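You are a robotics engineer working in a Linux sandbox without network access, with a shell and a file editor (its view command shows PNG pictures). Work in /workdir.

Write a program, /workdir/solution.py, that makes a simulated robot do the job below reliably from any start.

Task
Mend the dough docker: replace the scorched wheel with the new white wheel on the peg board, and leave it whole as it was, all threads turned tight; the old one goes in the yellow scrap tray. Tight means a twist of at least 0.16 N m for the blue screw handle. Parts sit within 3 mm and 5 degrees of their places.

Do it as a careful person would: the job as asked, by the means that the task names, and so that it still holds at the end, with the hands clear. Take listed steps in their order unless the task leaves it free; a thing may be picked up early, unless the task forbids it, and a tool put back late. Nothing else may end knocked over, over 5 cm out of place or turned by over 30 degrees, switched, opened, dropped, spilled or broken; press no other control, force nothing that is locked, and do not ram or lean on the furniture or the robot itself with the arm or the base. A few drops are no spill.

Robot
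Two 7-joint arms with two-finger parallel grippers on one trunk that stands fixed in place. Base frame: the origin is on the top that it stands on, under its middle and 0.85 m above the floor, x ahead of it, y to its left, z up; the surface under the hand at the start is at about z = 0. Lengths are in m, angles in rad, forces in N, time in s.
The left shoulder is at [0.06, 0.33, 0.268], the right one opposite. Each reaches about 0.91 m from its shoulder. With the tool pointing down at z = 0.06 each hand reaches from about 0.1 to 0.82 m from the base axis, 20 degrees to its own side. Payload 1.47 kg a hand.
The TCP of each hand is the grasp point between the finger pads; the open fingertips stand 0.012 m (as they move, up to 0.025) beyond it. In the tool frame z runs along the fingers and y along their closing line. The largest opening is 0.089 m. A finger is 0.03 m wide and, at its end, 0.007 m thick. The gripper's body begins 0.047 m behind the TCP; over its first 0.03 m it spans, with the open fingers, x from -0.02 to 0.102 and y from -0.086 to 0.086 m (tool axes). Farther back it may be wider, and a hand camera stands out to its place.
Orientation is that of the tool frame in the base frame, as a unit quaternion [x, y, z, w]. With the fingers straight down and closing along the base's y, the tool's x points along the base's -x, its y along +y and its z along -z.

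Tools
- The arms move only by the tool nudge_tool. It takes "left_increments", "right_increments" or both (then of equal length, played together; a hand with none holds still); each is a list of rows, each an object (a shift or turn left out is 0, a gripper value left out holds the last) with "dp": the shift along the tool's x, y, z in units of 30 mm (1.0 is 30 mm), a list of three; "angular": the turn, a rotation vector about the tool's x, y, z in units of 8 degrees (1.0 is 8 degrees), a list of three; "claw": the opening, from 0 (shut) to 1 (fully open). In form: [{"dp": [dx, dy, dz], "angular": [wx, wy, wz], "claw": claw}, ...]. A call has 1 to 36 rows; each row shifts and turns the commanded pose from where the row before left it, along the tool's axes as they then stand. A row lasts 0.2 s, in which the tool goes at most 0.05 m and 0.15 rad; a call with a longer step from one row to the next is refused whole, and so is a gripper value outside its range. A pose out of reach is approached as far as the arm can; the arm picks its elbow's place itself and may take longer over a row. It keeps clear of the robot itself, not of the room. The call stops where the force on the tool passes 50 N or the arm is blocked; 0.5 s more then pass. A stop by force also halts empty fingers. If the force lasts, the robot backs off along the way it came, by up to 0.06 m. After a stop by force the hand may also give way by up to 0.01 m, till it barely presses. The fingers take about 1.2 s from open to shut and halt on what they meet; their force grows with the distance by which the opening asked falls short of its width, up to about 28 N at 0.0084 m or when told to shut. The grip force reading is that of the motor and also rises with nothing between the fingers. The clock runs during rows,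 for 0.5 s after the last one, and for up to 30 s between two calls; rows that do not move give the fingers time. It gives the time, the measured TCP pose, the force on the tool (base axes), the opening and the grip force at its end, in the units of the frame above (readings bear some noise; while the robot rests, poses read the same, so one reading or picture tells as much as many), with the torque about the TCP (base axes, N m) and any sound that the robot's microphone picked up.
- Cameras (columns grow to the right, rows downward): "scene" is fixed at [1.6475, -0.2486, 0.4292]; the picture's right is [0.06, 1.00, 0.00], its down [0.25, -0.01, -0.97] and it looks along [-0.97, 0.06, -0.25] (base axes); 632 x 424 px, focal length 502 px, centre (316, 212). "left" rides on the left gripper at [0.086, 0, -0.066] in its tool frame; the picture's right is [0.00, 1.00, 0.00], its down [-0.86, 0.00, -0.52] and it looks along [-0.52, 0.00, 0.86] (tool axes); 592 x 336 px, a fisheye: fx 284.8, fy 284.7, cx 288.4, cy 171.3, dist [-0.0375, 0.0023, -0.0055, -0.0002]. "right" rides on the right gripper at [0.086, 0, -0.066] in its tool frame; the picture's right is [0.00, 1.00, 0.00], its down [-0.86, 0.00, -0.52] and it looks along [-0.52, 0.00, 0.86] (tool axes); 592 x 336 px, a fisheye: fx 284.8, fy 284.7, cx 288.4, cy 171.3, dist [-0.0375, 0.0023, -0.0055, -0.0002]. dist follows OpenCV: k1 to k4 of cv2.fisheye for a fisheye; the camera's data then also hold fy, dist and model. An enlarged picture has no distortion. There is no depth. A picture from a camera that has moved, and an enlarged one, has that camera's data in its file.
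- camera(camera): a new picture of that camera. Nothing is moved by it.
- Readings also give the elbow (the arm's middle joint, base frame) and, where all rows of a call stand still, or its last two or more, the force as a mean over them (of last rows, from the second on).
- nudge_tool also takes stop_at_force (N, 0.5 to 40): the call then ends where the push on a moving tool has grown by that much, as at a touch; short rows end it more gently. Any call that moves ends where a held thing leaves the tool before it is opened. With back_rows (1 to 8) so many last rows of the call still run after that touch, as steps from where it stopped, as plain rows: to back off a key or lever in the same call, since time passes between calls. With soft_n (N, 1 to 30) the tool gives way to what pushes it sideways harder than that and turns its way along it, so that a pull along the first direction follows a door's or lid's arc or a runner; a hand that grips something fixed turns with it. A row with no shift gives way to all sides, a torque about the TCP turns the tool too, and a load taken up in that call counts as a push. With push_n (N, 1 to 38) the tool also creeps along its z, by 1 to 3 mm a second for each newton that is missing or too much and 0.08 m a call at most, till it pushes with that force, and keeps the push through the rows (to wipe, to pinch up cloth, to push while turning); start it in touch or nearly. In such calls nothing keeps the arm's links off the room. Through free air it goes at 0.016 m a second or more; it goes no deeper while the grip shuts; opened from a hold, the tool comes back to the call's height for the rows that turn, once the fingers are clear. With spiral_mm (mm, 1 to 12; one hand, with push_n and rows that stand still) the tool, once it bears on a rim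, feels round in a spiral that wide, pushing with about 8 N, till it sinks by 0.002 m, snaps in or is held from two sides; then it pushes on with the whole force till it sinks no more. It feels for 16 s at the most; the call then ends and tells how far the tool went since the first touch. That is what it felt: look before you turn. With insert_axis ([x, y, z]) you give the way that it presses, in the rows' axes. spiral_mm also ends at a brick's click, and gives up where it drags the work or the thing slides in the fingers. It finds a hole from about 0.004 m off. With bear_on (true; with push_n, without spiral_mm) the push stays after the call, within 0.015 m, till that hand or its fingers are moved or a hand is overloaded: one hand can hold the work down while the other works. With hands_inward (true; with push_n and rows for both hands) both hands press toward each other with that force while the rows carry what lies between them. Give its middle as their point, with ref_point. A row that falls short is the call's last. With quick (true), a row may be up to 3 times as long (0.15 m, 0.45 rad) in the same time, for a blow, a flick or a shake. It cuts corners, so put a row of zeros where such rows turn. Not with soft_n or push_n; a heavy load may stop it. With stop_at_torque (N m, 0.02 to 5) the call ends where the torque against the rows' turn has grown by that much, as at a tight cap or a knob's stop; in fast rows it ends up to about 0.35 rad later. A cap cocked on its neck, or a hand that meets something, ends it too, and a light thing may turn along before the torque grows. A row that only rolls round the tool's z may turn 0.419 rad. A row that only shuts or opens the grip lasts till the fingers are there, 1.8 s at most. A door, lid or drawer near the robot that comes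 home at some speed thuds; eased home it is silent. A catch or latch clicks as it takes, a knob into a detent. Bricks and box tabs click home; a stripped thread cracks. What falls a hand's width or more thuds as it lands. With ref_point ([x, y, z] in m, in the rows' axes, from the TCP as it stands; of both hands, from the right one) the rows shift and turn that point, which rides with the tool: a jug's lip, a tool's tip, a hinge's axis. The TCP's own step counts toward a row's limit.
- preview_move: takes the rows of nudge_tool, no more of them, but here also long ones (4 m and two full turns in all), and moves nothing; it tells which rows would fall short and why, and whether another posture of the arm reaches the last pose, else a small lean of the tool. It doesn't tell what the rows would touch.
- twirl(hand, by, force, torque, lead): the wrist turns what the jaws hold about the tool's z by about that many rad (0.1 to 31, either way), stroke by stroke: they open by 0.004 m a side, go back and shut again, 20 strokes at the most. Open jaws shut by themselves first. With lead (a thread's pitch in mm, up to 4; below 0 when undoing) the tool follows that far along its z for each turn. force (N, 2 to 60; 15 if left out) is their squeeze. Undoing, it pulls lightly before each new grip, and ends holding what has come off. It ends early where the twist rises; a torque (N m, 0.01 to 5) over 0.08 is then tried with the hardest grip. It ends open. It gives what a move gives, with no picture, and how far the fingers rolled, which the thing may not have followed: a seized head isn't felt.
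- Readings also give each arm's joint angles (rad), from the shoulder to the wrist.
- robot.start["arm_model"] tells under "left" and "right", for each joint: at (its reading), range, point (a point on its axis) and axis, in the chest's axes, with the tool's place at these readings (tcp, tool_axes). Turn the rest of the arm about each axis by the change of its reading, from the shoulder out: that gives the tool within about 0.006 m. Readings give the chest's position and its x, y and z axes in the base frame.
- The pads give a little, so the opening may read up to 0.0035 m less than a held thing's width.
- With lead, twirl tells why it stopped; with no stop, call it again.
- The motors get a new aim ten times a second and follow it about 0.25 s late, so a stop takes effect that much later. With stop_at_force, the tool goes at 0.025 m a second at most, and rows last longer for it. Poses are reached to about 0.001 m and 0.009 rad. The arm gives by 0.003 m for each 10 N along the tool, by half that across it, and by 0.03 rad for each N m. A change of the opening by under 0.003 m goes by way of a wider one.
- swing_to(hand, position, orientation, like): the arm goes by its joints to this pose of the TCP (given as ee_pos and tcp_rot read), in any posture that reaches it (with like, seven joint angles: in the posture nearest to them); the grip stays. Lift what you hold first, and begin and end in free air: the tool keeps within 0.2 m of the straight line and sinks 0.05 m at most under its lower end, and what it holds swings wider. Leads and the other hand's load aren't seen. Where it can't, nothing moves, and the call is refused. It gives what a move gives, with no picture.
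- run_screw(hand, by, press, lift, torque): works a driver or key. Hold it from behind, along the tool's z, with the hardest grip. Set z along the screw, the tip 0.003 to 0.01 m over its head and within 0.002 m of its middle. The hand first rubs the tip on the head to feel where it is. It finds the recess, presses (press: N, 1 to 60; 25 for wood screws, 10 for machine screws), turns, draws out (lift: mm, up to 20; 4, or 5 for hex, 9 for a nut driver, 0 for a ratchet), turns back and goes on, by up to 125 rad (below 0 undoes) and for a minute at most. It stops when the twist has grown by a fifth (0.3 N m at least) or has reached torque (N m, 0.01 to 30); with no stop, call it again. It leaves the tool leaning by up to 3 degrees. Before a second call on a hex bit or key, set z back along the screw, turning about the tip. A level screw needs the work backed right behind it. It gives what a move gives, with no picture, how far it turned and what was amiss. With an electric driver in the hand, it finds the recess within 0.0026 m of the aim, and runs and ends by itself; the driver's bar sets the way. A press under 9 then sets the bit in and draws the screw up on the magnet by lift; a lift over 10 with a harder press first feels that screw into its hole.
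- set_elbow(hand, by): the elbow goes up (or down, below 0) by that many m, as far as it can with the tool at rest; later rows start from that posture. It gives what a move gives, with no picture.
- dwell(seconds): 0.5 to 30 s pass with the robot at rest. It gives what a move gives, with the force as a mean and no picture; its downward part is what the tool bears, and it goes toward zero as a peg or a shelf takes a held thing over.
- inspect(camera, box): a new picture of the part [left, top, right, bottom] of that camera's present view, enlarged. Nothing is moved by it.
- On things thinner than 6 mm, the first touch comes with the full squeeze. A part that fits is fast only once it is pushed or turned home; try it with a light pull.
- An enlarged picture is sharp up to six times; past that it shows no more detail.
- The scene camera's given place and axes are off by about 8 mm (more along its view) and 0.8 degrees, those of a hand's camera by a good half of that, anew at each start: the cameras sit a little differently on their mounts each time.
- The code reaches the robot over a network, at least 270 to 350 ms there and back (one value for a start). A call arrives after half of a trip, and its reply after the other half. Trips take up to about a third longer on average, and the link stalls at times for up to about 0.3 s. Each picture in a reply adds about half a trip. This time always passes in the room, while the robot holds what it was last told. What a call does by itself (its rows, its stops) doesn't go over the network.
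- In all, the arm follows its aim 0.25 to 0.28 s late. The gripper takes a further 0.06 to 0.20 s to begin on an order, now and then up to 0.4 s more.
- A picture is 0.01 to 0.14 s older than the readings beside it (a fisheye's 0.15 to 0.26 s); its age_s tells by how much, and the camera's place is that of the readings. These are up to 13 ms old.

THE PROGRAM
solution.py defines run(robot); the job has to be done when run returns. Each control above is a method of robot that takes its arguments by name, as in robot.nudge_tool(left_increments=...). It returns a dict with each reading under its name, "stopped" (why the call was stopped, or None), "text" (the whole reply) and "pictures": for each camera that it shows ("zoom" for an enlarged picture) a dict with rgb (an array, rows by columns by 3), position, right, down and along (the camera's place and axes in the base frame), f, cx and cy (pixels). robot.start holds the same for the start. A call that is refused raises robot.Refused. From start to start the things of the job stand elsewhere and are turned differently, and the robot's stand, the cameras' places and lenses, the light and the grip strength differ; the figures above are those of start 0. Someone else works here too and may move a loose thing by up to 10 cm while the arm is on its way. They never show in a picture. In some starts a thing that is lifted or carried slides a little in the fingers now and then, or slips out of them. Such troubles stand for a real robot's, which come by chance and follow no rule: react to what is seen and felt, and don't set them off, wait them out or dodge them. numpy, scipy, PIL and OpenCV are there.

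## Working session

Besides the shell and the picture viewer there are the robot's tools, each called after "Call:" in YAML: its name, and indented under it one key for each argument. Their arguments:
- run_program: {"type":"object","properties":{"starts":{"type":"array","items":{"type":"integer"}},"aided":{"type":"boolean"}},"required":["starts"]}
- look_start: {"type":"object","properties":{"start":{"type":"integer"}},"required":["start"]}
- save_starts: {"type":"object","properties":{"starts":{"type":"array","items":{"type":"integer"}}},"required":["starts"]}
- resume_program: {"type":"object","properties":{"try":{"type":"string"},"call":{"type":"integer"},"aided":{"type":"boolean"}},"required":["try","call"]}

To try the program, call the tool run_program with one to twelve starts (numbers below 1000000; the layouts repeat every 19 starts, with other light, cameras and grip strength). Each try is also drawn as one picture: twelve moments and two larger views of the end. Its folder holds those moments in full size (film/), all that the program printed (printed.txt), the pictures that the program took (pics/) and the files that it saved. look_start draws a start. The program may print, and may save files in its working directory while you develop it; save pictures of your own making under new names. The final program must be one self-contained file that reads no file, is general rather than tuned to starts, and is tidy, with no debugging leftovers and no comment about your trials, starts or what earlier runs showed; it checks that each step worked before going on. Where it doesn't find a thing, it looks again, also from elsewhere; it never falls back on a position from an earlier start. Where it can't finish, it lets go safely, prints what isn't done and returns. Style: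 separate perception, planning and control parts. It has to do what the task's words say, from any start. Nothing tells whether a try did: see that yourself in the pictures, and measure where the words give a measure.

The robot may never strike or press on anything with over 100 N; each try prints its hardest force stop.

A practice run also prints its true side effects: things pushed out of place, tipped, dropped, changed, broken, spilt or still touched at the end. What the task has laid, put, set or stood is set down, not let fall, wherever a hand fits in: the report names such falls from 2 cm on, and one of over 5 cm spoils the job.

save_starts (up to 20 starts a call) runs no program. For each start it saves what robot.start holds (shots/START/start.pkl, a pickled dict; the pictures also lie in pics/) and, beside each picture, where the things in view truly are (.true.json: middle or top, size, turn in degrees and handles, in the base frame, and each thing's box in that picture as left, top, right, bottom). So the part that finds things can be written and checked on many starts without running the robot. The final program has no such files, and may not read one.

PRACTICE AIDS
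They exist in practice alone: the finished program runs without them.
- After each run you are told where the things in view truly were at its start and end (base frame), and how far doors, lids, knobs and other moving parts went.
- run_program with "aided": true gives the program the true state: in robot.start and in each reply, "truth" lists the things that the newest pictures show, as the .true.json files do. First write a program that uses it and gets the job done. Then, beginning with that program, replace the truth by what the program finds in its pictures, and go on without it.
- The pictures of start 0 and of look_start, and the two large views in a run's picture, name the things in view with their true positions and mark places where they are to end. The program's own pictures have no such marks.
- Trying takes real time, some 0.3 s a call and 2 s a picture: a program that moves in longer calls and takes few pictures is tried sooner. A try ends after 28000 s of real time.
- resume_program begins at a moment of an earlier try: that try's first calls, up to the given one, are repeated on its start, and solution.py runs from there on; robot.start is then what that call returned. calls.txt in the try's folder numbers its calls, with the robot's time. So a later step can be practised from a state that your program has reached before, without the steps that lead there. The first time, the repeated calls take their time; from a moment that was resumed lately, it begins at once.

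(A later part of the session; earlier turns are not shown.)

```bash
cd /workdir; ls; ls dev dev/src tmp | head -150; wc -l dev/src/*.py; cat dev/build.sh
```

```text
dev
pics
runs
shots
solution.py
start0
tmp
dev:
P.py
base.py
build.sh
ctl0.py
e1.py
e2.py
e3.py
e4.py
e5.py
inject.py
lg.sh
mock.py
mont.py
show.py
src
t1.py
t10.py
t11.py
t12.py
t2.py
t3.py
t4.py
t5.py
t6.py
t7.py
t8.py
t9.py
wrap.py

dev/src:
a_model.py
b_perception.py
c_planning.py
d_control.py
e_job.py

tmp:
a.png
a.txt
b.png
b.txt
cmp.py
dbg.py
dbg2.py
e.py
ed.py
err.pkl
exp_012.py
f.sh
geo.py
hole.py
hole2.py
m.png
m.py
m0.png
m1.png
m1.txt
m2.png
m2.txt
new.pkl
old.pkl
rec.py
reg.py
src_010
src_014
src_015
t13.py
t13.txt
t20.py
t21.py
t30.py
t31.py
t32.py
t33.py
t34.py
t35.py
t36.py
t37.py
  259 dev/src/a_model.py
  499 dev/src/b_perception.py
  395 dev/src/c_planning.py
  340 dev/src/d_control.py
  371 dev/src/e_job.py
 1864 total
#!/bin/bash
# build.sh [extra files...]: no argument gives the final file
cd /workdir; cat dev/src/[a-e]_*.py "$@" > solution.py; python3 -m py_compile solution.py && rm -rf __pycache__; wc -l solution.py
awk 'length>120{print FILENAME": "FNR": "length}' dev/src/*.py
```

```bash
cd /workdir; cat dev/src/a_model.py dev/src/b_perception.py | head -c 29000
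```

```text
"""Mend the dough docker: swap its scorched wheel for the new one on the peg board.

The file has five parts: the model of the things, perception, planning, control, and the job that joins them.
Lengths are in m, angles in rad, forces in N; places are in the robot's base frame unless said otherwise.
"""
import itertools
import math
from collections import namedtuple
from dataclasses import dataclass, field, replace

import cv2
import numpy as np
from scipy import ndimage
from scipy.spatial.transform import Rotation

# ======================================================================================================================
# Model: geometry, the docker's parts and the hand
# ======================================================================================================================

DEG = math.pi / 180
TURN = 2 * math.pi
UP = np.array([0.0, 0.0, 1.0])


class Failure(Exception):
    """The job cannot go on."""


class Trouble(Exception):
    """A step has not worked, but may on another try."""


class Lost(Trouble):
    """A part is not in the hand, or not where it was thought to be."""


def rotation(vector):
    return Rotation.from_rotvec(vector).as_matrix()


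def wrap(angle, period=TURN):
    return (angle + period / 2) % period - period / 2


def unit(vectors):
    return vectors / (np.linalg.norm(vectors, axis=-1, keepdims=True) + 1e-12)


def heading(vector):
    return math.atan2(vector[1], vector[0])


def level_distance(a, b):
    return np.linalg.norm(np.asarray(a)[..., :2] - np.asarray(b)[..., :2], axis=-1)


def at_height(point, z):
    return np.array([point[0], point[1], z])


def circle(radius, z, count):
    angles = np.arange(count) * TURN / count
    return np.column_stack([radius * np.cos(angles), radius * np.sin(angles), np.full(count, z)])


def square_grid(half, step):
    ticks = np.arange(-round(half / step), round(half / step) + 1) * step
    return np.array([[x, y, 0.0] for x in ticks for y in ticks])


class Pose:
    """A rigid frame: its origin p and its axes, the columns of R."""

    def __init__(self, p, R):
        self.p, self.R = np.array(p, float), R

    @staticmethod
    def upright(p, yaw=0.0):
        return Pose(p, rotation(yaw * UP))

    @staticmethod
    def on_side(p, axis_heading):
        return Pose(p, rotation(axis_heading * UP) @ rotation([0, TURN / 4, 0]) @ rotation(TURN / 4 * UP))

    def __matmul__(self, other):
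        return Pose(self.apply(other.p), self.R @ other.R)

    def apply(self, points):
        return points @ self.R.T + self.p

    def local(self, points):
        return (points - self.p) @ self.R

    def inverse(self):
        return Pose(-self.p @ self.R, self.R.T)

    def nudged(self, change, axes):
        """The frame shifted by change[:3] and turned about its origin by change[3:], both along the given axes."""
        return Pose(self.p + axes @ change[:3], rotation(axes @ change[3:]) @ self.R)

    @property
    def yaw(self):
        return heading(self.R[:, 0])

    @property
    def tilt(self):
        return math.acos(min(1.0, abs(self.R[2, 2])))


Colour = namedtuple('Colour', 'hue spread palest deepest')
GREY = Colour(0, 180, 0.0, 0.27)
RED = Colour(3, 14, 0.28, 1.0)
BROWN = Colour(28, 11, 0.4, 1.0)
YELLOW = Colour(46, 10, 0.6, 1.0)
BLUE = Colour(218, 22, 0.34, 1.0)
SPIKES = 12
SPIKE_ROOT, SPIKE_END = 0.003, 0.0014
TRAY_BEND, TRAY_SLOPE = 0.012, 0.007


@dataclass(frozen=True)
class Shape:
    """A kind of thing. Its frame lies in its middle, z along its bore; intact is the share left of its outline."""
    name: str
    radius: float
    height: float
    bore: float = 0.0
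    chamfer: float = 0.001
    sides: int = 36
    spike_tip: float = 0.0
    colour: tuple = GREY
    length: float = 0.0
    intact: float = 1.0

    @property
    def period(self):
        """The turn about its axis after which it looks the same; 0 for a round thing."""
        if self.length:
            return TURN / 2
        return TURN / SPIKES if self.spike_tip else TURN / self.sides if self.sides < 12 else 0.0

    @property
    def reach(self):
        return max(self.radius, self.spike_tip, math.hypot(self.radius, self.length / 2))

    @property
    def width(self):
        """What the jaws measure across it."""
        return 2 * self.reach * math.cos(self.period / 2)

    @property
    def corners(self):
        """The corners of its convex body, spikes left out."""
        top, edge = self.height / 2, self.chamfer
        if self.length:
            bends = itertools.product(*[(TRAY_BEND - v, v - TRAY_BEND) for v in (self.length / 2, self.radius)], [0])
            return np.vstack([circle(r, z, 16) + bend for bend in bends
                              for r, z in ((TRAY_BEND, top - edge), (TRAY_BEND - TRAY_SLOPE, -top))])
        profile = [(self.radius - edge, top), (self.radius, top - edge)]
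        return np.vstack([circle(r, sign * z, self.sides) for r, z in profile for sign in (1, -1)])


HANDLE = Shape('handle', radius=0.015, height=0.074, sides=6, colour=BLUE)
COLLAR = Shape('collar', radius=0.017, height=0.012, bore=0.0056)
SPACER = Shape('spacer', radius=0.013, height=0.012, bore=0.0056, colour=RED)
WHEEL = Shape('white wheel', radius=0.020, height=0.0138, bore=0.0056, chamfer=0.0013, spike_tip=0.028)
SCORCHED = replace(WHEEL, name='scorched wheel', colour=BROWN, intact=0.7)
TRAY = Shape('scrap tray', radius=0.05, length=0.12, height=0.025, colour=YELLOW)

# The docker stands upright in its holder. The stack is listed from the top, as far down as the fingers reach.
HANDLE_HEIGHT = 0.2665
SHOULDER, STUD_TOP = 0.2295, 0.243
STACK = ((COLLAR, 0.221), (WHEEL, 0.2081), (SPACER, 0.1952), (WHEEL, 0.1823))
THREAD_PITCH = 0.00125
THREAD_TURNS = 6
PEG_HEIGHT = 0.027
TRAY_FLOOR = 0.004


@dataclass(eq=False)
class Part:
    """A part of the docker: where it was last seen or put, its seat, and the yaws at which the fingers snagged."""
    shape: Shape
    pose: Pose
    seat: Pose = None
    loose: bool = False
    spikes: np.ndarray = field(default_factory=lambda: np.arange(SPIKES))
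    snags: tuple = ()

    @property
    def name(self):
        return self.shape.name

    @property
    def fallen(self):
        return self.pose.tilt > 8 * DEG

    def come_to_rest(self, floor):
        """Takes the pose that it falls into when it is let go on a level surface."""
        if self.pose.tilt > 60 * DEG:
            self.pose = Pose.on_side(at_height(self.pose.p, floor + self.shape.width / 2), heading(self.pose.R[:, 2]))
        else:
            self.pose = Pose.upright(at_height(self.pose.p, floor + self.shape.height / 2), self.pose.yaw)


@dataclass(frozen=True, eq=False)
class Stance:
    """A pose of the tool with a level closing line. At pitch 0 it points down; more pitch lowers the camera's side."""
    p: np.ndarray
    yaw: float
    pitch: float = 0.0

    @staticmethod
    def of(pose):
        return Stance(pose.p, wrap(heading(pose.R[:, 1]) - TURN / 4), math.atan2(-pose.R[2, 0], -pose.R[2, 2]))

    @staticmethod
    def holding(point, in_tool, yaw, pitch=0.0):
        """The stance that brings a point of the tool's frame to the given point."""
        return Stance(point - Stance(point, yaw, pitch).pose.R @ in_tool, yaw, pitch)

    @property
    def pose(self):
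        return Pose(self.p, rotation(self.yaw * UP) @ rotation([0, math.pi - self.pitch, 0]))

    def raised(self, by):
        return Stance(self.p + by * UP, self.yaw, self.pitch)

    def toward(self, other, share):
        return Stance(self.p + share * (other.p - self.p), self.yaw + share * (other.yaw - self.yaw),
                      self.pitch + share * (other.pitch - self.pitch))


WIDEST = 0.089
PAD = 0.015


def fingertip(opening):
    """How far the fingertips stand beyond the TCP: they swing on links as they close."""
    return math.sqrt(0.055 ** 2 - (opening / 2 - 0.009) ** 2) - 0.03


def box_points(*sides):
    return np.array(list(itertools.product(*[np.linspace(a, b, 2 + int((b - a) / 0.025)) for a, b in sides])))


def finger_points(opening):
    tip, inside = fingertip(opening), opening / 2
    steps = ((tip - 0.016, tip, 0.008), (tip - 0.034, tip - 0.016, 0.016), (-0.075, tip - 0.04, 0.041))
    finger = np.vstack([box_points((-PAD, PAD), (inside, inside + thick), (back, front))
                        for back, front, thick in steps])
    return np.vstack([finger, finger * [1, -1, 1]])


GRIPPER_POINTS = np.vstack([box_points((-0.038, 0.038), (-0.055, 0.055), (-0.16, -0.075)),
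                            box_points((-0.055, -0.038), (-0.02, 0.02), (-0.14, -0.09))])
CAMERA_POINTS = np.vstack([box_points((0.07, 0.102), (-0.025, 0.025), (-0.077, -0.047)),
                           box_points((0.06, 0.112), (-0.025, 0.025), (-0.11, -0.08))])
BODY_POINTS = np.vstack([GRIPPER_POINTS, CAMERA_POINTS] + [circle(0.05, z, 12) for z in (-0.19, -0.24, -0.29)])


# ======================================================================================================================
# Perception: pictures in, poses out
# ======================================================================================================================

Sighting = namedtuple('Sighting', 'pose quality')
FAINT, FAIR, CLEAR, SURE = 0.33, 0.45, 0.6, 0.7
MOUNT_SLACK = np.array([0.005] * 3 + [0.5 * DEG] * 3)


class Camera:
    """A lens at a given pose. The error is that of the given pose: three shifts and three turns in its own axes."""

    def __init__(self, picture, error, given=None):
        self.lens = picture
        self.size = np.array(np.shape(picture['rgb'])[1::-1])
        axes = np.column_stack([picture[k] for k in ('right', 'down', 'along')])
        self.given = given or Pose(picture['position'], axes)
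        self.correct(error)

    def correct(self, error):
        self.error = error
        self.camera = self.given.nudged(error, self.given.R)

    def pixels(self, points):
        lens = self.lens
        x, y, z = np.moveaxis(self.camera.local(points), -1, 0)
        if lens.get('model') == 'fisheye':
            off_axis = np.hypot(x, y) + 1e-12
            angle = np.minimum(np.arctan2(off_axis, z), 1.35)
            scale = angle * np.polyval([*lens['dist'][::-1], 1.0], angle ** 2) / off_axis
        else:
            scale = 1 / np.maximum(z, 1e-6)
        return np.stack([lens['cx'] + lens['f'] * x * scale, lens['cy'] + lens.get('fy', lens['f']) * y * scale], -1)

    def shows(self, points, margin=3):
        uv = self.pixels(points)
        ahead = unit(self.camera.local(points))[..., 2] > math.cos(62 * DEG)
        return ahead & np.all((uv > margin) & (uv < self.size - margin), axis=-1)

    def density(self, point):
        """Pixels to the metre at that point."""
        across = unit(np.cross(point - self.camera.p, self.camera.R[:, 1]))
        return np.linalg.norm(self.pixels(point + 0.001 * across) - self.pixels(point)) / 0.001

    def box_round(self, shape, pose, margin):
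        """A square of the picture that holds the thing and a margin round it."""
        uv = self.pixels(pose.apply(np.vstack([shape.corners, circle(shape.reach, 0.0, 12)])))
        half = int(np.clip(np.ptp(uv, axis=0).max() / 2 + margin * self.density(pose.p), 30, self.size.min() // 2))
        middle = np.clip((uv.min(0) + uv.max(0)) / 2, half, self.size - half).astype(int)
        return [int(v) for v in (*(middle - half), *(middle + half))]


class View(Camera):
    """A picture with its camera."""

    def __init__(self, picture, error):
        super().__init__(picture, error)
        self.rgb = np.asarray(picture['rgb'], np.float32)
        self._smooth, self._grain = {}, {}

    def smooth(self, sigma):
        sigma = round(max(0.6, sigma), 1)
        if sigma not in self._smooth:
            self._smooth[sigma] = cv2.GaussianBlur(self.rgb, (0, 0), sigma)
        return self._smooth[sigma]

    def colours(self, points):
        return sample(self.smooth(1.0), self.pixels(points))

    def grain(self, sigma):
        """Edge strength from 0 to 1 with the doubled angle of the edge's normal, as one complex picture."""
        sigma = round(max(0.6, sigma) * 2) / 2
        if sigma not in self._grain:
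            image = self.smooth(sigma)
            slope = (np.gradient(image, axis=1) + 1j * np.gradient(image, axis=0)) * max(1.0, sigma)
            self._grain[sigma] = (slope ** 2).mean(2) / ((abs(slope) ** 2).mean(2) + faint(image.mean(2)) ** 2)
        return self._grain[sigma]


def faint(brightness):
    """The slope, in grey levels a pixel, below which a change is grain or shading and no edge."""
    return 1.2 + 0.012 * brightness


def sample(image, uv):
    where = [uv[..., 1], uv[..., 0]]
    return np.stack([ndimage.map_coordinates(image[..., k], where, order=1, mode='nearest') for k in range(3)], -1)


def has_colour(rgb, colour):
    hsv = cv2.cvtColor(np.float32(rgb).reshape(-1, 1, 3), cv2.COLOR_RGB2HSV).reshape(np.shape(rgb))
    return ((abs(wrap(hsv[..., 0] - colour.hue, 360)) <= colour.spread) & (hsv[..., 1] >= colour.palest)
            & (hsv[..., 1] <= colour.deepest) & (hsv[..., 2] > 14))


def strung(corners, spacing):
    """Evenly spaced points on a closed polygon, and its direction at each."""
    loop = np.vstack([corners, corners[:1]])
    sides = np.diff(loop, axis=0)
    marks = np.concatenate([[0], np.cumsum(np.linalg.norm(sides, axis=1))])
    along = np.arange(spacing / 2, marks[-1], spacing)
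    side = np.searchsorted(marks, along) - 1
    directions = unit(sides[side])
    return loop[side] + directions * (along - marks[side])[:, None], directions


def contour(corners, eye):
    """Those corners of a convex body that bound it as seen from the eye, in order."""
    along = unit(corners.mean(0) - eye)
    across = unit(np.cross(along, np.eye(3)[np.argmin(abs(along))]))
    rays = corners - eye
    flat = rays @ np.column_stack([across, np.cross(along, across)]) / (rays @ along)[:, None]
    return corners[cv2.convexHull(np.float32(flat), returnPoints=False).ravel()]


def behind_hub(shape, points, eye):
    probes = points[:, None] + unit(eye - points)[:, None] * np.linspace(0.001, 0.03, 20)[:, None]
    inside = (np.hypot(probes[..., 0], probes[..., 1]) < shape.radius) & (abs(probes[..., 2]) < shape.height / 2)
    return inside.any(1)


def spike_edges(shape, eye):
    """Points on the flanks of a wheel's spikes that the hub doesn't hide, their directions and their spike's number."""
    outward = circle(1.0, 0.0, SPIKES)
    aside = unit(np.cross(outward, eye - outward * shape.radius))
    root = np.array([outward * shape.radius + sign * SPIKE_ROOT * aside for sign in (1, -1)])
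    end = np.array([outward * shape.spike_tip + sign * SPIKE_END * aside for sign in (1, -1)])
    shares = np.linspace(0.25, 0.85, 4)[:, None, None, None]
    points = root + shares * (end - root)
    directions = np.broadcast_to(unit(end - root), points.shape).reshape(-1, 3)
    numbers = np.broadcast_to(np.arange(SPIKES), points.shape[:-1]).ravel()
    seen = ~behind_hub(shape, points.reshape(-1, 3), eye)
    return points.reshape(-1, 3)[seen], directions[seen], numbers[seen]


def outline(shape, eye, fine):
    """Points on the edges that a thing shows to the eye and their directions, all in the thing's frame."""
    spacing = 0.004 if shape.length else 0.0015
    face = math.copysign(shape.height / 2, eye[2])
    below = face - math.copysign(shape.chamfer, face)
    edges = [strung(contour(shape.corners, eye), spacing)]
    if shape.spike_tip:
        points, directions = edges[0]
        near_face = points[:, 2] * face > 0
        edges = [(points[near_face], directions[near_face]), spike_edges(shape, eye)[:2]]
    if shape.bore and abs(eye[2] - face) > 0.25 * np.linalg.norm(eye):
        edges.append(strung(circle(shape.bore + shape.chamfer, face, 36), spacing))
        rims = [(shape.radius - shape.chamfer, face, 1)]
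        if fine:
            rims += [(shape.radius, below, 1), (shape.bore, below, -1)]
        for radius, z, side in rims:
            points, directions = strung(circle(radius, z, 36), spacing)
            seen = side * (points[:, :2] @ eye[:2]) > 0
            edges.append((points[seen], directions[seen]))
    return np.vstack([e[0] for e in edges]), np.vstack([e[1] for e in edges])


def skin(shape, eye):
    """Points of a thing that show its own colour to the eye, in its frame."""
    if shape.bore and abs(eye[2]) > 0.4 * np.linalg.norm(eye):
        return circle((shape.radius + shape.bore) / 2, math.copysign(shape.height / 2, eye[2]), 12)
    return 0.6 * strung(contour(shape.corners, eye), shape.reach / 2)[0]


def traced(view, pose, points, directions):
    """Where edge points of a thing lie in the picture, and the edge's normal there."""
    uv = view.pixels(pose.apply(points))
    along = unit(view.pixels(pose.apply(points + 1e-4 * directions)) - uv)
    return uv, along @ np.array([[0.0, 1.0], [-1.0, 0.0]])


def agreement(view, uv, normals, sigma):
    """For each point, from -1 to 1: has the picture an edge there that runs the right way?"""
    grain = view.grain(sigma)
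    column, row = (np.clip(np.rint(uv[..., k]).astype(int), 0, grain.shape[1 - k] - 1) for k in (0, 1))
    return (grain[row, column] * (normals[:, 0] - 1j * normals[:, 1]) ** 2).real


def best_shift(view, shape, pose, shifts, step):
    """Slides the thing's outline over the picture; gives the best of the shifted poses that has the right colour."""
    eye = pose.local(view.camera.p)
    offsets = (view.pixels(pose.p + shifts) - view.pixels(pose.p))[:, None]
    coloured = has_colour(sample(view.smooth(1.0), view.pixels(pose.apply(skin(shape, eye))) + offsets), shape.colour)
    likely = np.flatnonzero((coloured.mean(1) > 0.5) & view.shows(pose.p + shifts))
    if not len(likely):
        return Sighting(pose, 0.0)
    uv, normals = traced(view, pose, *outline(shape, eye, fine=False))
    scores = agreement(view, uv + offsets[likely], normals, 0.5 * step * view.density(pose.p)).mean(1)
    return Sighting(Pose(pose.p + shifts[likely[scores.argmax()]], pose.R), scores.max())


def edge_matches(view, shape, pose, reach):
    """Seeks each outline point's edge along its normal, within reach; gives points, normals and the edges' pixels."""
    density = view.density(pose.p)
    points, directions = outline(shape, pose.local(view.camera.p), fine=density > 4000)
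    uv, normals = traced(view, pose, points, directions)
    span, sigma = max(1.5, reach * density), max(0.7, 0.00012 * density)
    steps = np.arange(-math.ceil(span * 2) - 2, math.ceil(span * 2) + 3) / 2
    lines = uv[:, None] + normals[:, None] * steps[:, None]
    aside = normals[:, None, ::-1] * [1, -1] * max(1.0, 0.0004 * density)
    profiles = np.mean([sample(view.smooth(sigma), lines + k * aside) for k in (-1, 0, 1)], axis=0)
    slopes = np.sqrt((np.gradient(profiles, 0.5, axis=1) ** 2).mean(2))
    before, here, after = slopes[:, :-2], slopes[:, 1:-1], slopes[:, 2:]
    peaks = (here >= before) & (here > after) & (here > faint(profiles.mean((1, 2)))[:, None])
    merit = peaks * np.sqrt(here) * np.exp(-(steps[1:-1] / span) ** 2)
    best = (np.arange(len(points)), merit.argmax(1))
    found = (merit[best] > 0) & view.shows(pose.apply(points))
    bend = np.minimum(before[best] - 2 * here[best] + after[best], -1e-6)
    offsets = steps[1:-1][best[1]] + 0.25 * (before[best] - after[best]) / bend
    return points[found], normals[found], (uv + normals * offsets[:, None])[found]


def align(views, shape, start, slack, axes=np.eye(3), calibrate=False, starts=None):
    """Fits a thing's outline to the edges in the views.

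    The slack tells how far the pose may stray from the start: three shifts and three turns along the axes. With
    calibrate, the error of the views' camera is fitted too, and starts tell where each view seems to show the thing.
    """
    spread = np.concatenate([slack, MOUNT_SLACK * calibrate])
    free = np.flatnonzero(spread)
    state, first_error = np.zeros(12), views[0].error

    def posed(values):
        if calibrate:
            for view in views:
                view.correct(first_error + values[6:] * spread[6:])
        return start.nudged(values[:6] * spread[:6], axes)

    def misses(values):
        pose = posed(values)
        return np.concatenate([((view.pixels(pose.apply(points)) - edges) * normals).sum(1) / density
                               for view, density, (points, normals, edges) in zip(views, densities, matches)])

    densities = [view.density(start.p) for view in views]
    fineness = max(0.00012, 0.35 / min(densities))
    for reach in (0.0015, 0.0015, 0.001, 0.0007, 0.0005, 0.0004):
        seen = starts or [posed(state)] * len(views)
        matches = [edge_matches(view, shape, pose, reach) for view, pose in zip(views, seen)]
        for sweep in range(3):
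            miss = misses(state)
            slopes = np.column_stack([(misses(state + 1e-4 * np.eye(12)[k]) - miss) / 1e-4 for k in free])
            tolerance = 0.01 if starts and sweep < 2 else max(fineness, reach / 3)
            weights = 0.2 / (fineness ** 2 * (1 + (miss / tolerance) ** 2) ** 2)
            state[free] -= np.linalg.solve(slopes.T @ (slopes * weights[:, None]) + np.eye(len(free)),
                                           slopes.T @ (miss * weights) + state[free])
        starts = None
    pose = posed(state)
    return Sighting(pose, min(likeness(view, shape, pose) for view in views))


def likeness(view, shape, pose):
    """How well the picture shows the thing's outline in that pose: 1 at best, about 0 by chance."""
    uv, normals = traced(view, pose, *outline(shape, pose.local(view.camera.p), fine=False))
    return float(agreement(view, uv, normals, 0.0003 * view.density(pose.p)).mean()) / shape.intact


def sightings(view, shape, guesses, half, slack, axes=np.eye(3), places=3, tries=2):
    """Seeks a thing up to half from each guess, in the plane of the first two axes; gives the best finds first."""
    step = min(0.0025, max(0.001, shape.reach / 25, 1.3 / view.density(guesses[0].p)))
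    tile = min(half, 0.02)
    shifts = square_grid(tile, step) @ axes.T
    rough = []
    for offset in square_grid(half - tile, 2 * tile) @ axes.T:
        probes = guesses[0].p + offset + square_grid(tile + shape.reach, 0.004) @ axes.T
        if half == tile or worth_a_look(view, shape, probes):
            rough += [best_shift(view, shape, Pose(guess.p + offset, guess.R), shifts, step) for guess in guesses]
    rough = sorted((found for found in rough if found.quality > 0.15), key=lambda found: -found.quality)
    chosen = []
    for found in rough:
        if len(chosen) < places * tries and sum(level_distance(found.pose.p, c.pose.p) < 0.02 for c in chosen) < tries:
            chosen.append(found)
    return sorted((align([view], shape, found.pose, slack, axes) for found in chosen), key=lambda f: -f.quality)


def worth_a_look(view, shape, probes):
    probes = probes[view.shows(probes)]
    column, row = np.rint(view.pixels(probes)).astype(int).T
    return (len(probes) > 0 and np.count_nonzero(abs(view.grain(1.0)[row, column]) > 0.6) > 3
            and np.count_nonzero(has_colour(view.smooth(1.0)[row, column], shape.colour)) > 6)


def upright_guesses(view, shape, point):
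    step = np.clip(6 / view.density(point), 0.0014, 0.0035) / shape.reach
    count = max(1, round(shape.period / (0.1 if shape.length else step)))
    return [Pose.upright(point, shape.period * k / count) for k in range(count)]


def fallen_guesses(shape, point):
    """The poses of a ring that stands on its rim, or of the handle on its side, on the table at that point."""
    count = round(math.pi * max(shape.height / 2, shape.reach) / 0.0035)
    return [Pose.on_side(at_height(point, shape.width / 2), math.pi * k / count) for k in range(count)]


def shows_hole(view, shape, pose):
    """Has the face that a thing turns to the camera a hole in its middle?"""
    face = math.copysign(shape.height / 2, pose.local(view.camera.p)[2])
    middle = np.vstack([circle(radius, face, 24) for radius in np.arange(0.001, 0.0075, 0.0005)])
    dark, bright = np.percentile(view.colours(pose.apply(middle)).sum(1) + 15, [5, 95])
    return bright > 1.38 * dark


def with_hole_down(view, pose):
    """The handle's pose with z toward its closed end, where the camera sees one of its ends."""
    eye = pose.local(view.camera.p)
    sees_end = abs(eye[2]) - HANDLE.height / 2 > 0.1 * np.linalg.norm(eye)
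    if sees_end and shows_hole(view, HANDLE, pose) == (eye[2] > 0):
        return Pose(pose.p, pose.R @ rotation([math.pi, 0, 0]))
    return pose


def best_of(found, otherwise):
    return found[0] if found else Sighting(otherwise, 0.0)


def see_upright(view, shape, point, half, height_slack=0.002):
    """Things of that shape that stand or lie flat about as high as the point and up to half from it."""
    slack = [0.004, 0.004, height_slack, 0, 0, 0.1 * bool(shape.period)]
    return sightings(view, shape, upright_guesses(view, shape, point), half, slack)


def see_fallen(view, shape, point, half):
    return sightings(view, shape, fallen_guesses(shape, point), half, [0.004, 0.004, 0.002, 0, 0, 0.1])


def see_on_spindle(view, shape, axis, low, high):
    """The thing on the upright axis, between two heights; a fit that strays from the axis counts less."""
    slack, found = [0.001, 0.001, 0.002, 0, 0, 0.1 * bool(shape.period)], []
    for heights in np.array_split(np.arange(low, high + 0.001, 0.002), max(1, round((high - low) / 0.006))):
        guesses = [guess for z in heights for guess in upright_guesses(view, shape, at_height(axis, z))]
        found += sightings(view, shape, guesses, 0.002, slack, tries=4)
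    return max(found, key=lambda sighting: sighting.quality - 60 * max(0.0015, level_distance(sighting.pose.p, axis)),
               default=Sighting(guesses[0], 0.0))


def see_again(view, part, half, axis):
    """A part close to where it was, in that one of its like poses which is nearest to the old one.

    A broken outline tells little about depth, so such a wheel close to its seat is taken to be in it.
    """
    shape, old = part.shape, part.pose
    if part.fallen:
        return see_near(view, shape, old, half, 0.0)
    if part.loose:
        new, quality = best_of(see_upright(view, shape, old.p, half, 0.0007), old)
    else:
        leeway = 0.002 if shape.intact == 1 else 0.004
        new, quality = see_on_spindle(view, shape, axis, old.p[2] - leeway, old.p[2] + leeway)
        if shape.intact < 1 and new.p[2] < part.seat.p[2] + 0.007:
            new = Pose(part.seat.p, new.R)
    return Sighting(Pose.upright(new.p, old.yaw + wrap(new.yaw - old.yaw, shape.period or TURN)), quality)


def see_dropped(view, shape, point, half):
    """Things of that shape that lie or stand on the table, or on a peg; the best finds first."""
    found = [] if shape.spike_tip else see_fallen(view, shape, point, half)
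    for height in [shape.height / 2] + [PEG_HEIGHT] * (shape is WHEEL):
        found += see_upright(view, shape, at_height(point, height), half)
    return sorted(found, key=lambda sighting: -sighting.quality)


def sight_axes(view, point):
    """Two axes across the line of sight to the point, and that line."""
    sight = unit(point - view.camera.p)
    across = unit(np.cross(sight, view.camera.R[:, 1]))
    return np.column_stack([across, np.cross(sight, across), sight])


def see_near(view, shape, pose, half=0.004, depth=0.003):
    """The thing close to a pose, or a sighting of no quality."""
    axes = sight_axes(view, pose.p)
    turns = [rotation(pose.R[:, 2] * shape.period * k / 6) for k in (range(-3, 3) if shape.period else [0])]
    guesses = [Pose(pose.p + axes[:, 2] * d, turn @ pose.R) for turn in turns
               for d in np.linspace(-depth, depth, 1 + 2 * round(depth / 0.003))]
    return best_of(sightings(view, shape, guesses, half, [0.003] * 3 + [0.03] * 3, axes, places=2), pose)


def attitudes(shape, step):
    """Turns of a thing, about a step apart, in which it may have come to rest."""
    tilts = np.arange(TURN / 4, 55 * DEG, -step) if shape is HANDLE else np.linspace(0, TURN / 4, round(1 + 1.6 / step))
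    spins = np.arange(0, shape.period or 0.1, (0.0035 if shape.spike_tip else 0.008) / shape.reach)
    return [rotation(way * UP) @ rotation([0, tilt, 0]) @ rotation(spin * UP) for tilt in tilts for spin in spins
            for way in np.linspace(0, TURN, math.ceil(0.01 + TURN * math.sin(tilt) / step), endpoint=False)]


def see_any_way(view, shape, point, half):
    """A thing in a close view, be it flat, on its side, leaning or on top of something low."""
    plain = best_of(see_dropped(view, shape, point, half), Pose.upright(point))
    if plain.quality > SURE + 0.07:
        return plain
    axes = sight_axes(view, point)
    places = [point + axes[:, 2] * (z - point[2]) / axes[2, 2] for z in (0.011, 0.019, 0.027)]
    guesses = [Pose(p, turn) for turn in attitudes(s
```

```bash
cd /workdir; sed -n 325,499p dev/src/b_perception.py
```

```text
def see_on_spindle(view, shape, axis, low, high):
    """The thing on the upright axis, between two heights; a fit that strays from the axis counts less."""
    slack, found = [0.001, 0.001, 0.002, 0, 0, 0.1 * bool(shape.period)], []
    for heights in np.array_split(np.arange(low, high + 0.001, 0.002), max(1, round((high - low) / 0.006))):
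        guesses = [guess for z in heights for guess in upright_guesses(view, shape, at_height(axis, z))]
        found += sightings(view, shape, guesses, 0.002, slack, tries=4)
    return max(found, key=lambda sighting: sighting.quality - 60 * max(0.0015, level_distance(sighting.pose.p, axis)),
               default=Sighting(guesses[0], 0.0))


def see_again(view, part, half, axis):
    """A part close to where it was, in that one of its like poses which is nearest to the old one.

    A broken outline tells little about depth, so such a wheel close to its seat is taken to be in it.
    """
    shape, old = part.shape, part.pose
    if part.fallen:
        return see_near(view, shape, old, half, 0.0)
    if part.loose:
        new, quality = best_of(see_upright(view, shape, old.p, half, 0.0007), old)
    else:
        leeway = 0.002 if shape.intact == 1 else 0.004
        new, quality = see_on_spindle(view, shape, axis, old.p[2] - leeway, old.p[2] + leeway)
        if shape.intact < 1 and new.p[2] < part.seat.p[2] + 0.007:
            new = Pose(part.seat.p, new.R)
    return Sighting(Pose.upright(new.p, old.yaw + wrap(new.yaw - old.yaw, shape.period or TURN)), quality)


def see_dropped(view, shape, point, half):
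    """Things of that shape that lie or stand on the table, or on a peg; the best finds first."""
    found = [] if shape.spike_tip else see_fallen(view, shape, point, half)
    for height in [shape.height / 2] + [PEG_HEIGHT] * (shape is WHEEL):
        found += see_upright(view, shape, at_height(point, height), half)
    return sorted(found, key=lambda sighting: -sighting.quality)


def sight_axes(view, point):
    """Two axes across the line of sight to the point, and that line."""
    sight = unit(point - view.camera.p)
    across = unit(np.cross(sight, view.camera.R[:, 1]))
    return np.column_stack([across, np.cross(sight, across), sight])


def see_near(view, shape, pose, half=0.004, depth=0.003):
    """The thing close to a pose, or a sighting of no quality."""
    axes = sight_axes(view, pose.p)
    turns = [rotation(pose.R[:, 2] * shape.period * k / 6) for k in (range(-3, 3) if shape.period else [0])]
    guesses = [Pose(pose.p + axes[:, 2] * d, turn @ pose.R) for turn in turns
               for d in np.linspace(-depth, depth, 1 + 2 * round(depth / 0.003))]
    return best_of(sightings(view, shape, guesses, half, [0.003] * 3 + [0.03] * 3, axes, places=2), pose)


def attitudes(shape, step):
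    """Turns of a thing, about a step apart, in which it may have come to rest."""
    tilts = np.arange(TURN / 4, 55 * DEG, -step) if shape is HANDLE else np.linspace(0, TURN / 4, round(1 + 1.6 / step))
    spins = np.arange(0, shape.period or 0.1, (0.0035 if shape.spike_tip else 0.008) / shape.reach)
    return [rotation(way * UP) @ rotation([0, tilt, 0]) @ rotation(spin * UP) for tilt in tilts for spin in spins
            for way in np.linspace(0, TURN, math.ceil(0.01 + TURN * math.sin(tilt) / step), endpoint=False)]


def see_any_way(view, shape, point, half):
    """A thing in a close view, be it flat, on its side, leaning or on top of something low."""
    plain = best_of(see_dropped(view, shape, point, half), Pose.upright(point))
    if plain.quality > SURE + 0.07:
        return plain
    axes = sight_axes(view, point)
    places = [point + axes[:, 2] * (z - point[2]) / axes[2, 2] for z in (0.011, 0.019, 0.027)]
    guesses = [Pose(p, turn) for turn in attitudes(shape, 0.13 if shape is HANDLE else 0.22) for p in places]
    odd = best_of(sightings(view, shape, guesses, half, [0.004] * 3 + [0.1] * 3, axes, places=1, tries=8), plain.pose)
    return odd if odd.quality > plain.quality + 0.08 else plain


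def see_in_hand(view, shape, tool, expected):
    """The pose, in the tool's frame, of a thing between the pads, where it can only slide and swing."""
    sight = unit(expected.p - tool.local(view.camera.p))
    axes = tool.R @ np.column_stack([np.cross([0, 1, 0], sight), [0, 1, 0], sight])
    pose, best = tool @ expected, Sighting(tool @ expected, 0.0)
    for slide, swing in ((0.003, 0), (0.012, 4)):
        guesses = [pose.nudged(np.array([0, 0, d, 0, k * 0.003 / shape.reach, 0]), axes)
                   for d in np.arange(-slide, slide + 0.001, 0.003) for k in np.arange(-swing, swing + 0.1, 0.5)]
        found = sightings(view, shape, guesses, slide, [0.003, 0.001, 0.003, 0.02, 0.05, 0.02], axes, places=2)
        best = max([best] + found, key=lambda sighting: sighting.quality)
        if best.quality > CLEAR:
            break
    return Sighting(tool.inverse() @ best.pose, best.quality)


def see_roughly_at(view, shape, pose):
    """The thing up to a few centimetres from a pose. Each search starts where the one before has ended."""
    best = see_near(view, shape, pose, half=0.02, depth=0.021)
    for _ in range(2):
        if best.quality < SURE + 0.07:
            again = see_near(view, shape, Pose.upright(best.pose.p, best.pose.yaw), half=0.008, depth=0.021)
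            best = max(best, again, key=lambda sighting: sighting.quality)
    return best


def calibrated(views, shape, pose, slack):
    """Fits the error of the views' camera, and the thing's pose within the slack, from a rough pose."""
    seen = sorted(((see_roughly_at(view, shape, pose), view) for view in views), key=lambda pair: -pair[0].quality)
    kept = [(found.pose, view) for found, view in seen if found.quality > max(FAIR, 0.75 * seen[0][0].quality)]
    if len(kept) < 0.7 * len(views):
        return Sighting(pose, 0.0), views[0].error
    yaw = kept[0][0].yaw if slack[5] else pose.yaw
    starts = [Pose.upright(found.p, yaw + wrap(found.yaw - yaw, shape.period or TURN)) for found, _ in kept]
    views = [view for _, view in kept]
    return align(views, shape, Pose.upright(pose.p, yaw), slack, calibrate=True, starts=starts), views[0].error


def spikes_present(view, shape, pose):
    """The numbers of those spikes of a coloured wheel that are still there."""
    outward = circle(1.0, 0.0, SPIKES)
    tips = np.array([outward * r for r in np.linspace(shape.spike_tip - 0.003, shape.spike_tip - 0.001, 3)])
    coloured = has_colour(view.colours(pose.apply(tips)), shape.colour).mean(0) > 0.5
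    return np.flatnonzero(coloured & ~behind_hub(shape, tips[1], pose.local(view.camera.p)))


def looks_bare(view, points):
    """Which of these points of the table the picture shows as plain steel."""
    sharp, soft = view.smooth(0.8).mean(2), view.smooth(2.5).mean(2)
    plain = (abs(sharp - soft) < 2.5 + 0.02 * soft) & (soft > 30) & has_colour(view.smooth(1.0), GREY)
    bare = view.shows(points)
    column, row = np.rint(view.pixels(points[bare])).astype(int).T
    bare[bare.copy()] = ndimage.binary_erosion(plain)[row, column]
    return bare


def is_bare_round(view, place, screens):
    """Is the table bare round a place, as far as the camera sees past the screens, each given by its corners?"""
    hidden = np.zeros(view.rgb.shape[:2], np.uint8)
    for corners in screens:
        cv2.fillConvexPoly(hidden, cv2.convexHull(np.int32(view.pixels(corners))), 1)
    points = place + square_grid(0.035, 0.005)
    points = points[view.shows(points)]
    column, row = np.rint(view.pixels(points)).astype(int).T
    seen = ~ndimage.binary_dilation(hidden, iterations=8)[row, column]
    return np.count_nonzero(seen & ~looks_bare(view, points)) < 8 + 0.1 * np.count_nonzero(seen)


class TableMap:
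    """Where the table top has been seen bare."""
    STEP = 0.005

    def __init__(self):
        x, y = np.meshgrid(np.arange(0.0, 0.9, self.STEP), np.arange(-0.6, 0.6, self.STEP), indexing='ij')
        self.points = np.stack([x, y, np.zeros_like(x)], -1)
        self.bare = np.zeros(x.shape, bool)

    def add(self, view):
        bare = looks_bare(view, self.points)
        patches, count = ndimage.label(ndimage.binary_erosion(bare, iterations=3))
        if count:
            widest = patches == 1 + np.argmax(np.bincount(patches.ravel())[1:])
            self.bare |= ndimage.binary_dilation(widest, iterations=4) & bare

    def block(self, point, radius):
        self.bare &= level_distance(self.points, point) > radius

    def extent(self):
        """The table's outline as far as it is known: the hull of what has been seen bare."""
        table = np.zeros(self.bare.shape, np.uint8)
        if self.bare.any():
            cv2.fillConvexPoly(table, cv2.convexHull(cv2.findNonZero(np.uint8(self.bare))), 1)
        return table > 0

    def holds(self, point):
        return bool(np.any(level_distance(self.points[self.extent()], point) < 0.08))

    def open_places(self):
        """Bare points a centimetre apart, how far each is from anything else, and how far from the table's edge."""
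        room, inland = (ndimage.distance_transform_edt(area)[::2, ::2] * self.STEP
                        for area in (self.bare, self.extent()))
        return self.points[::2, ::2][room > 0], room[room > 0], inland[room > 0]
```

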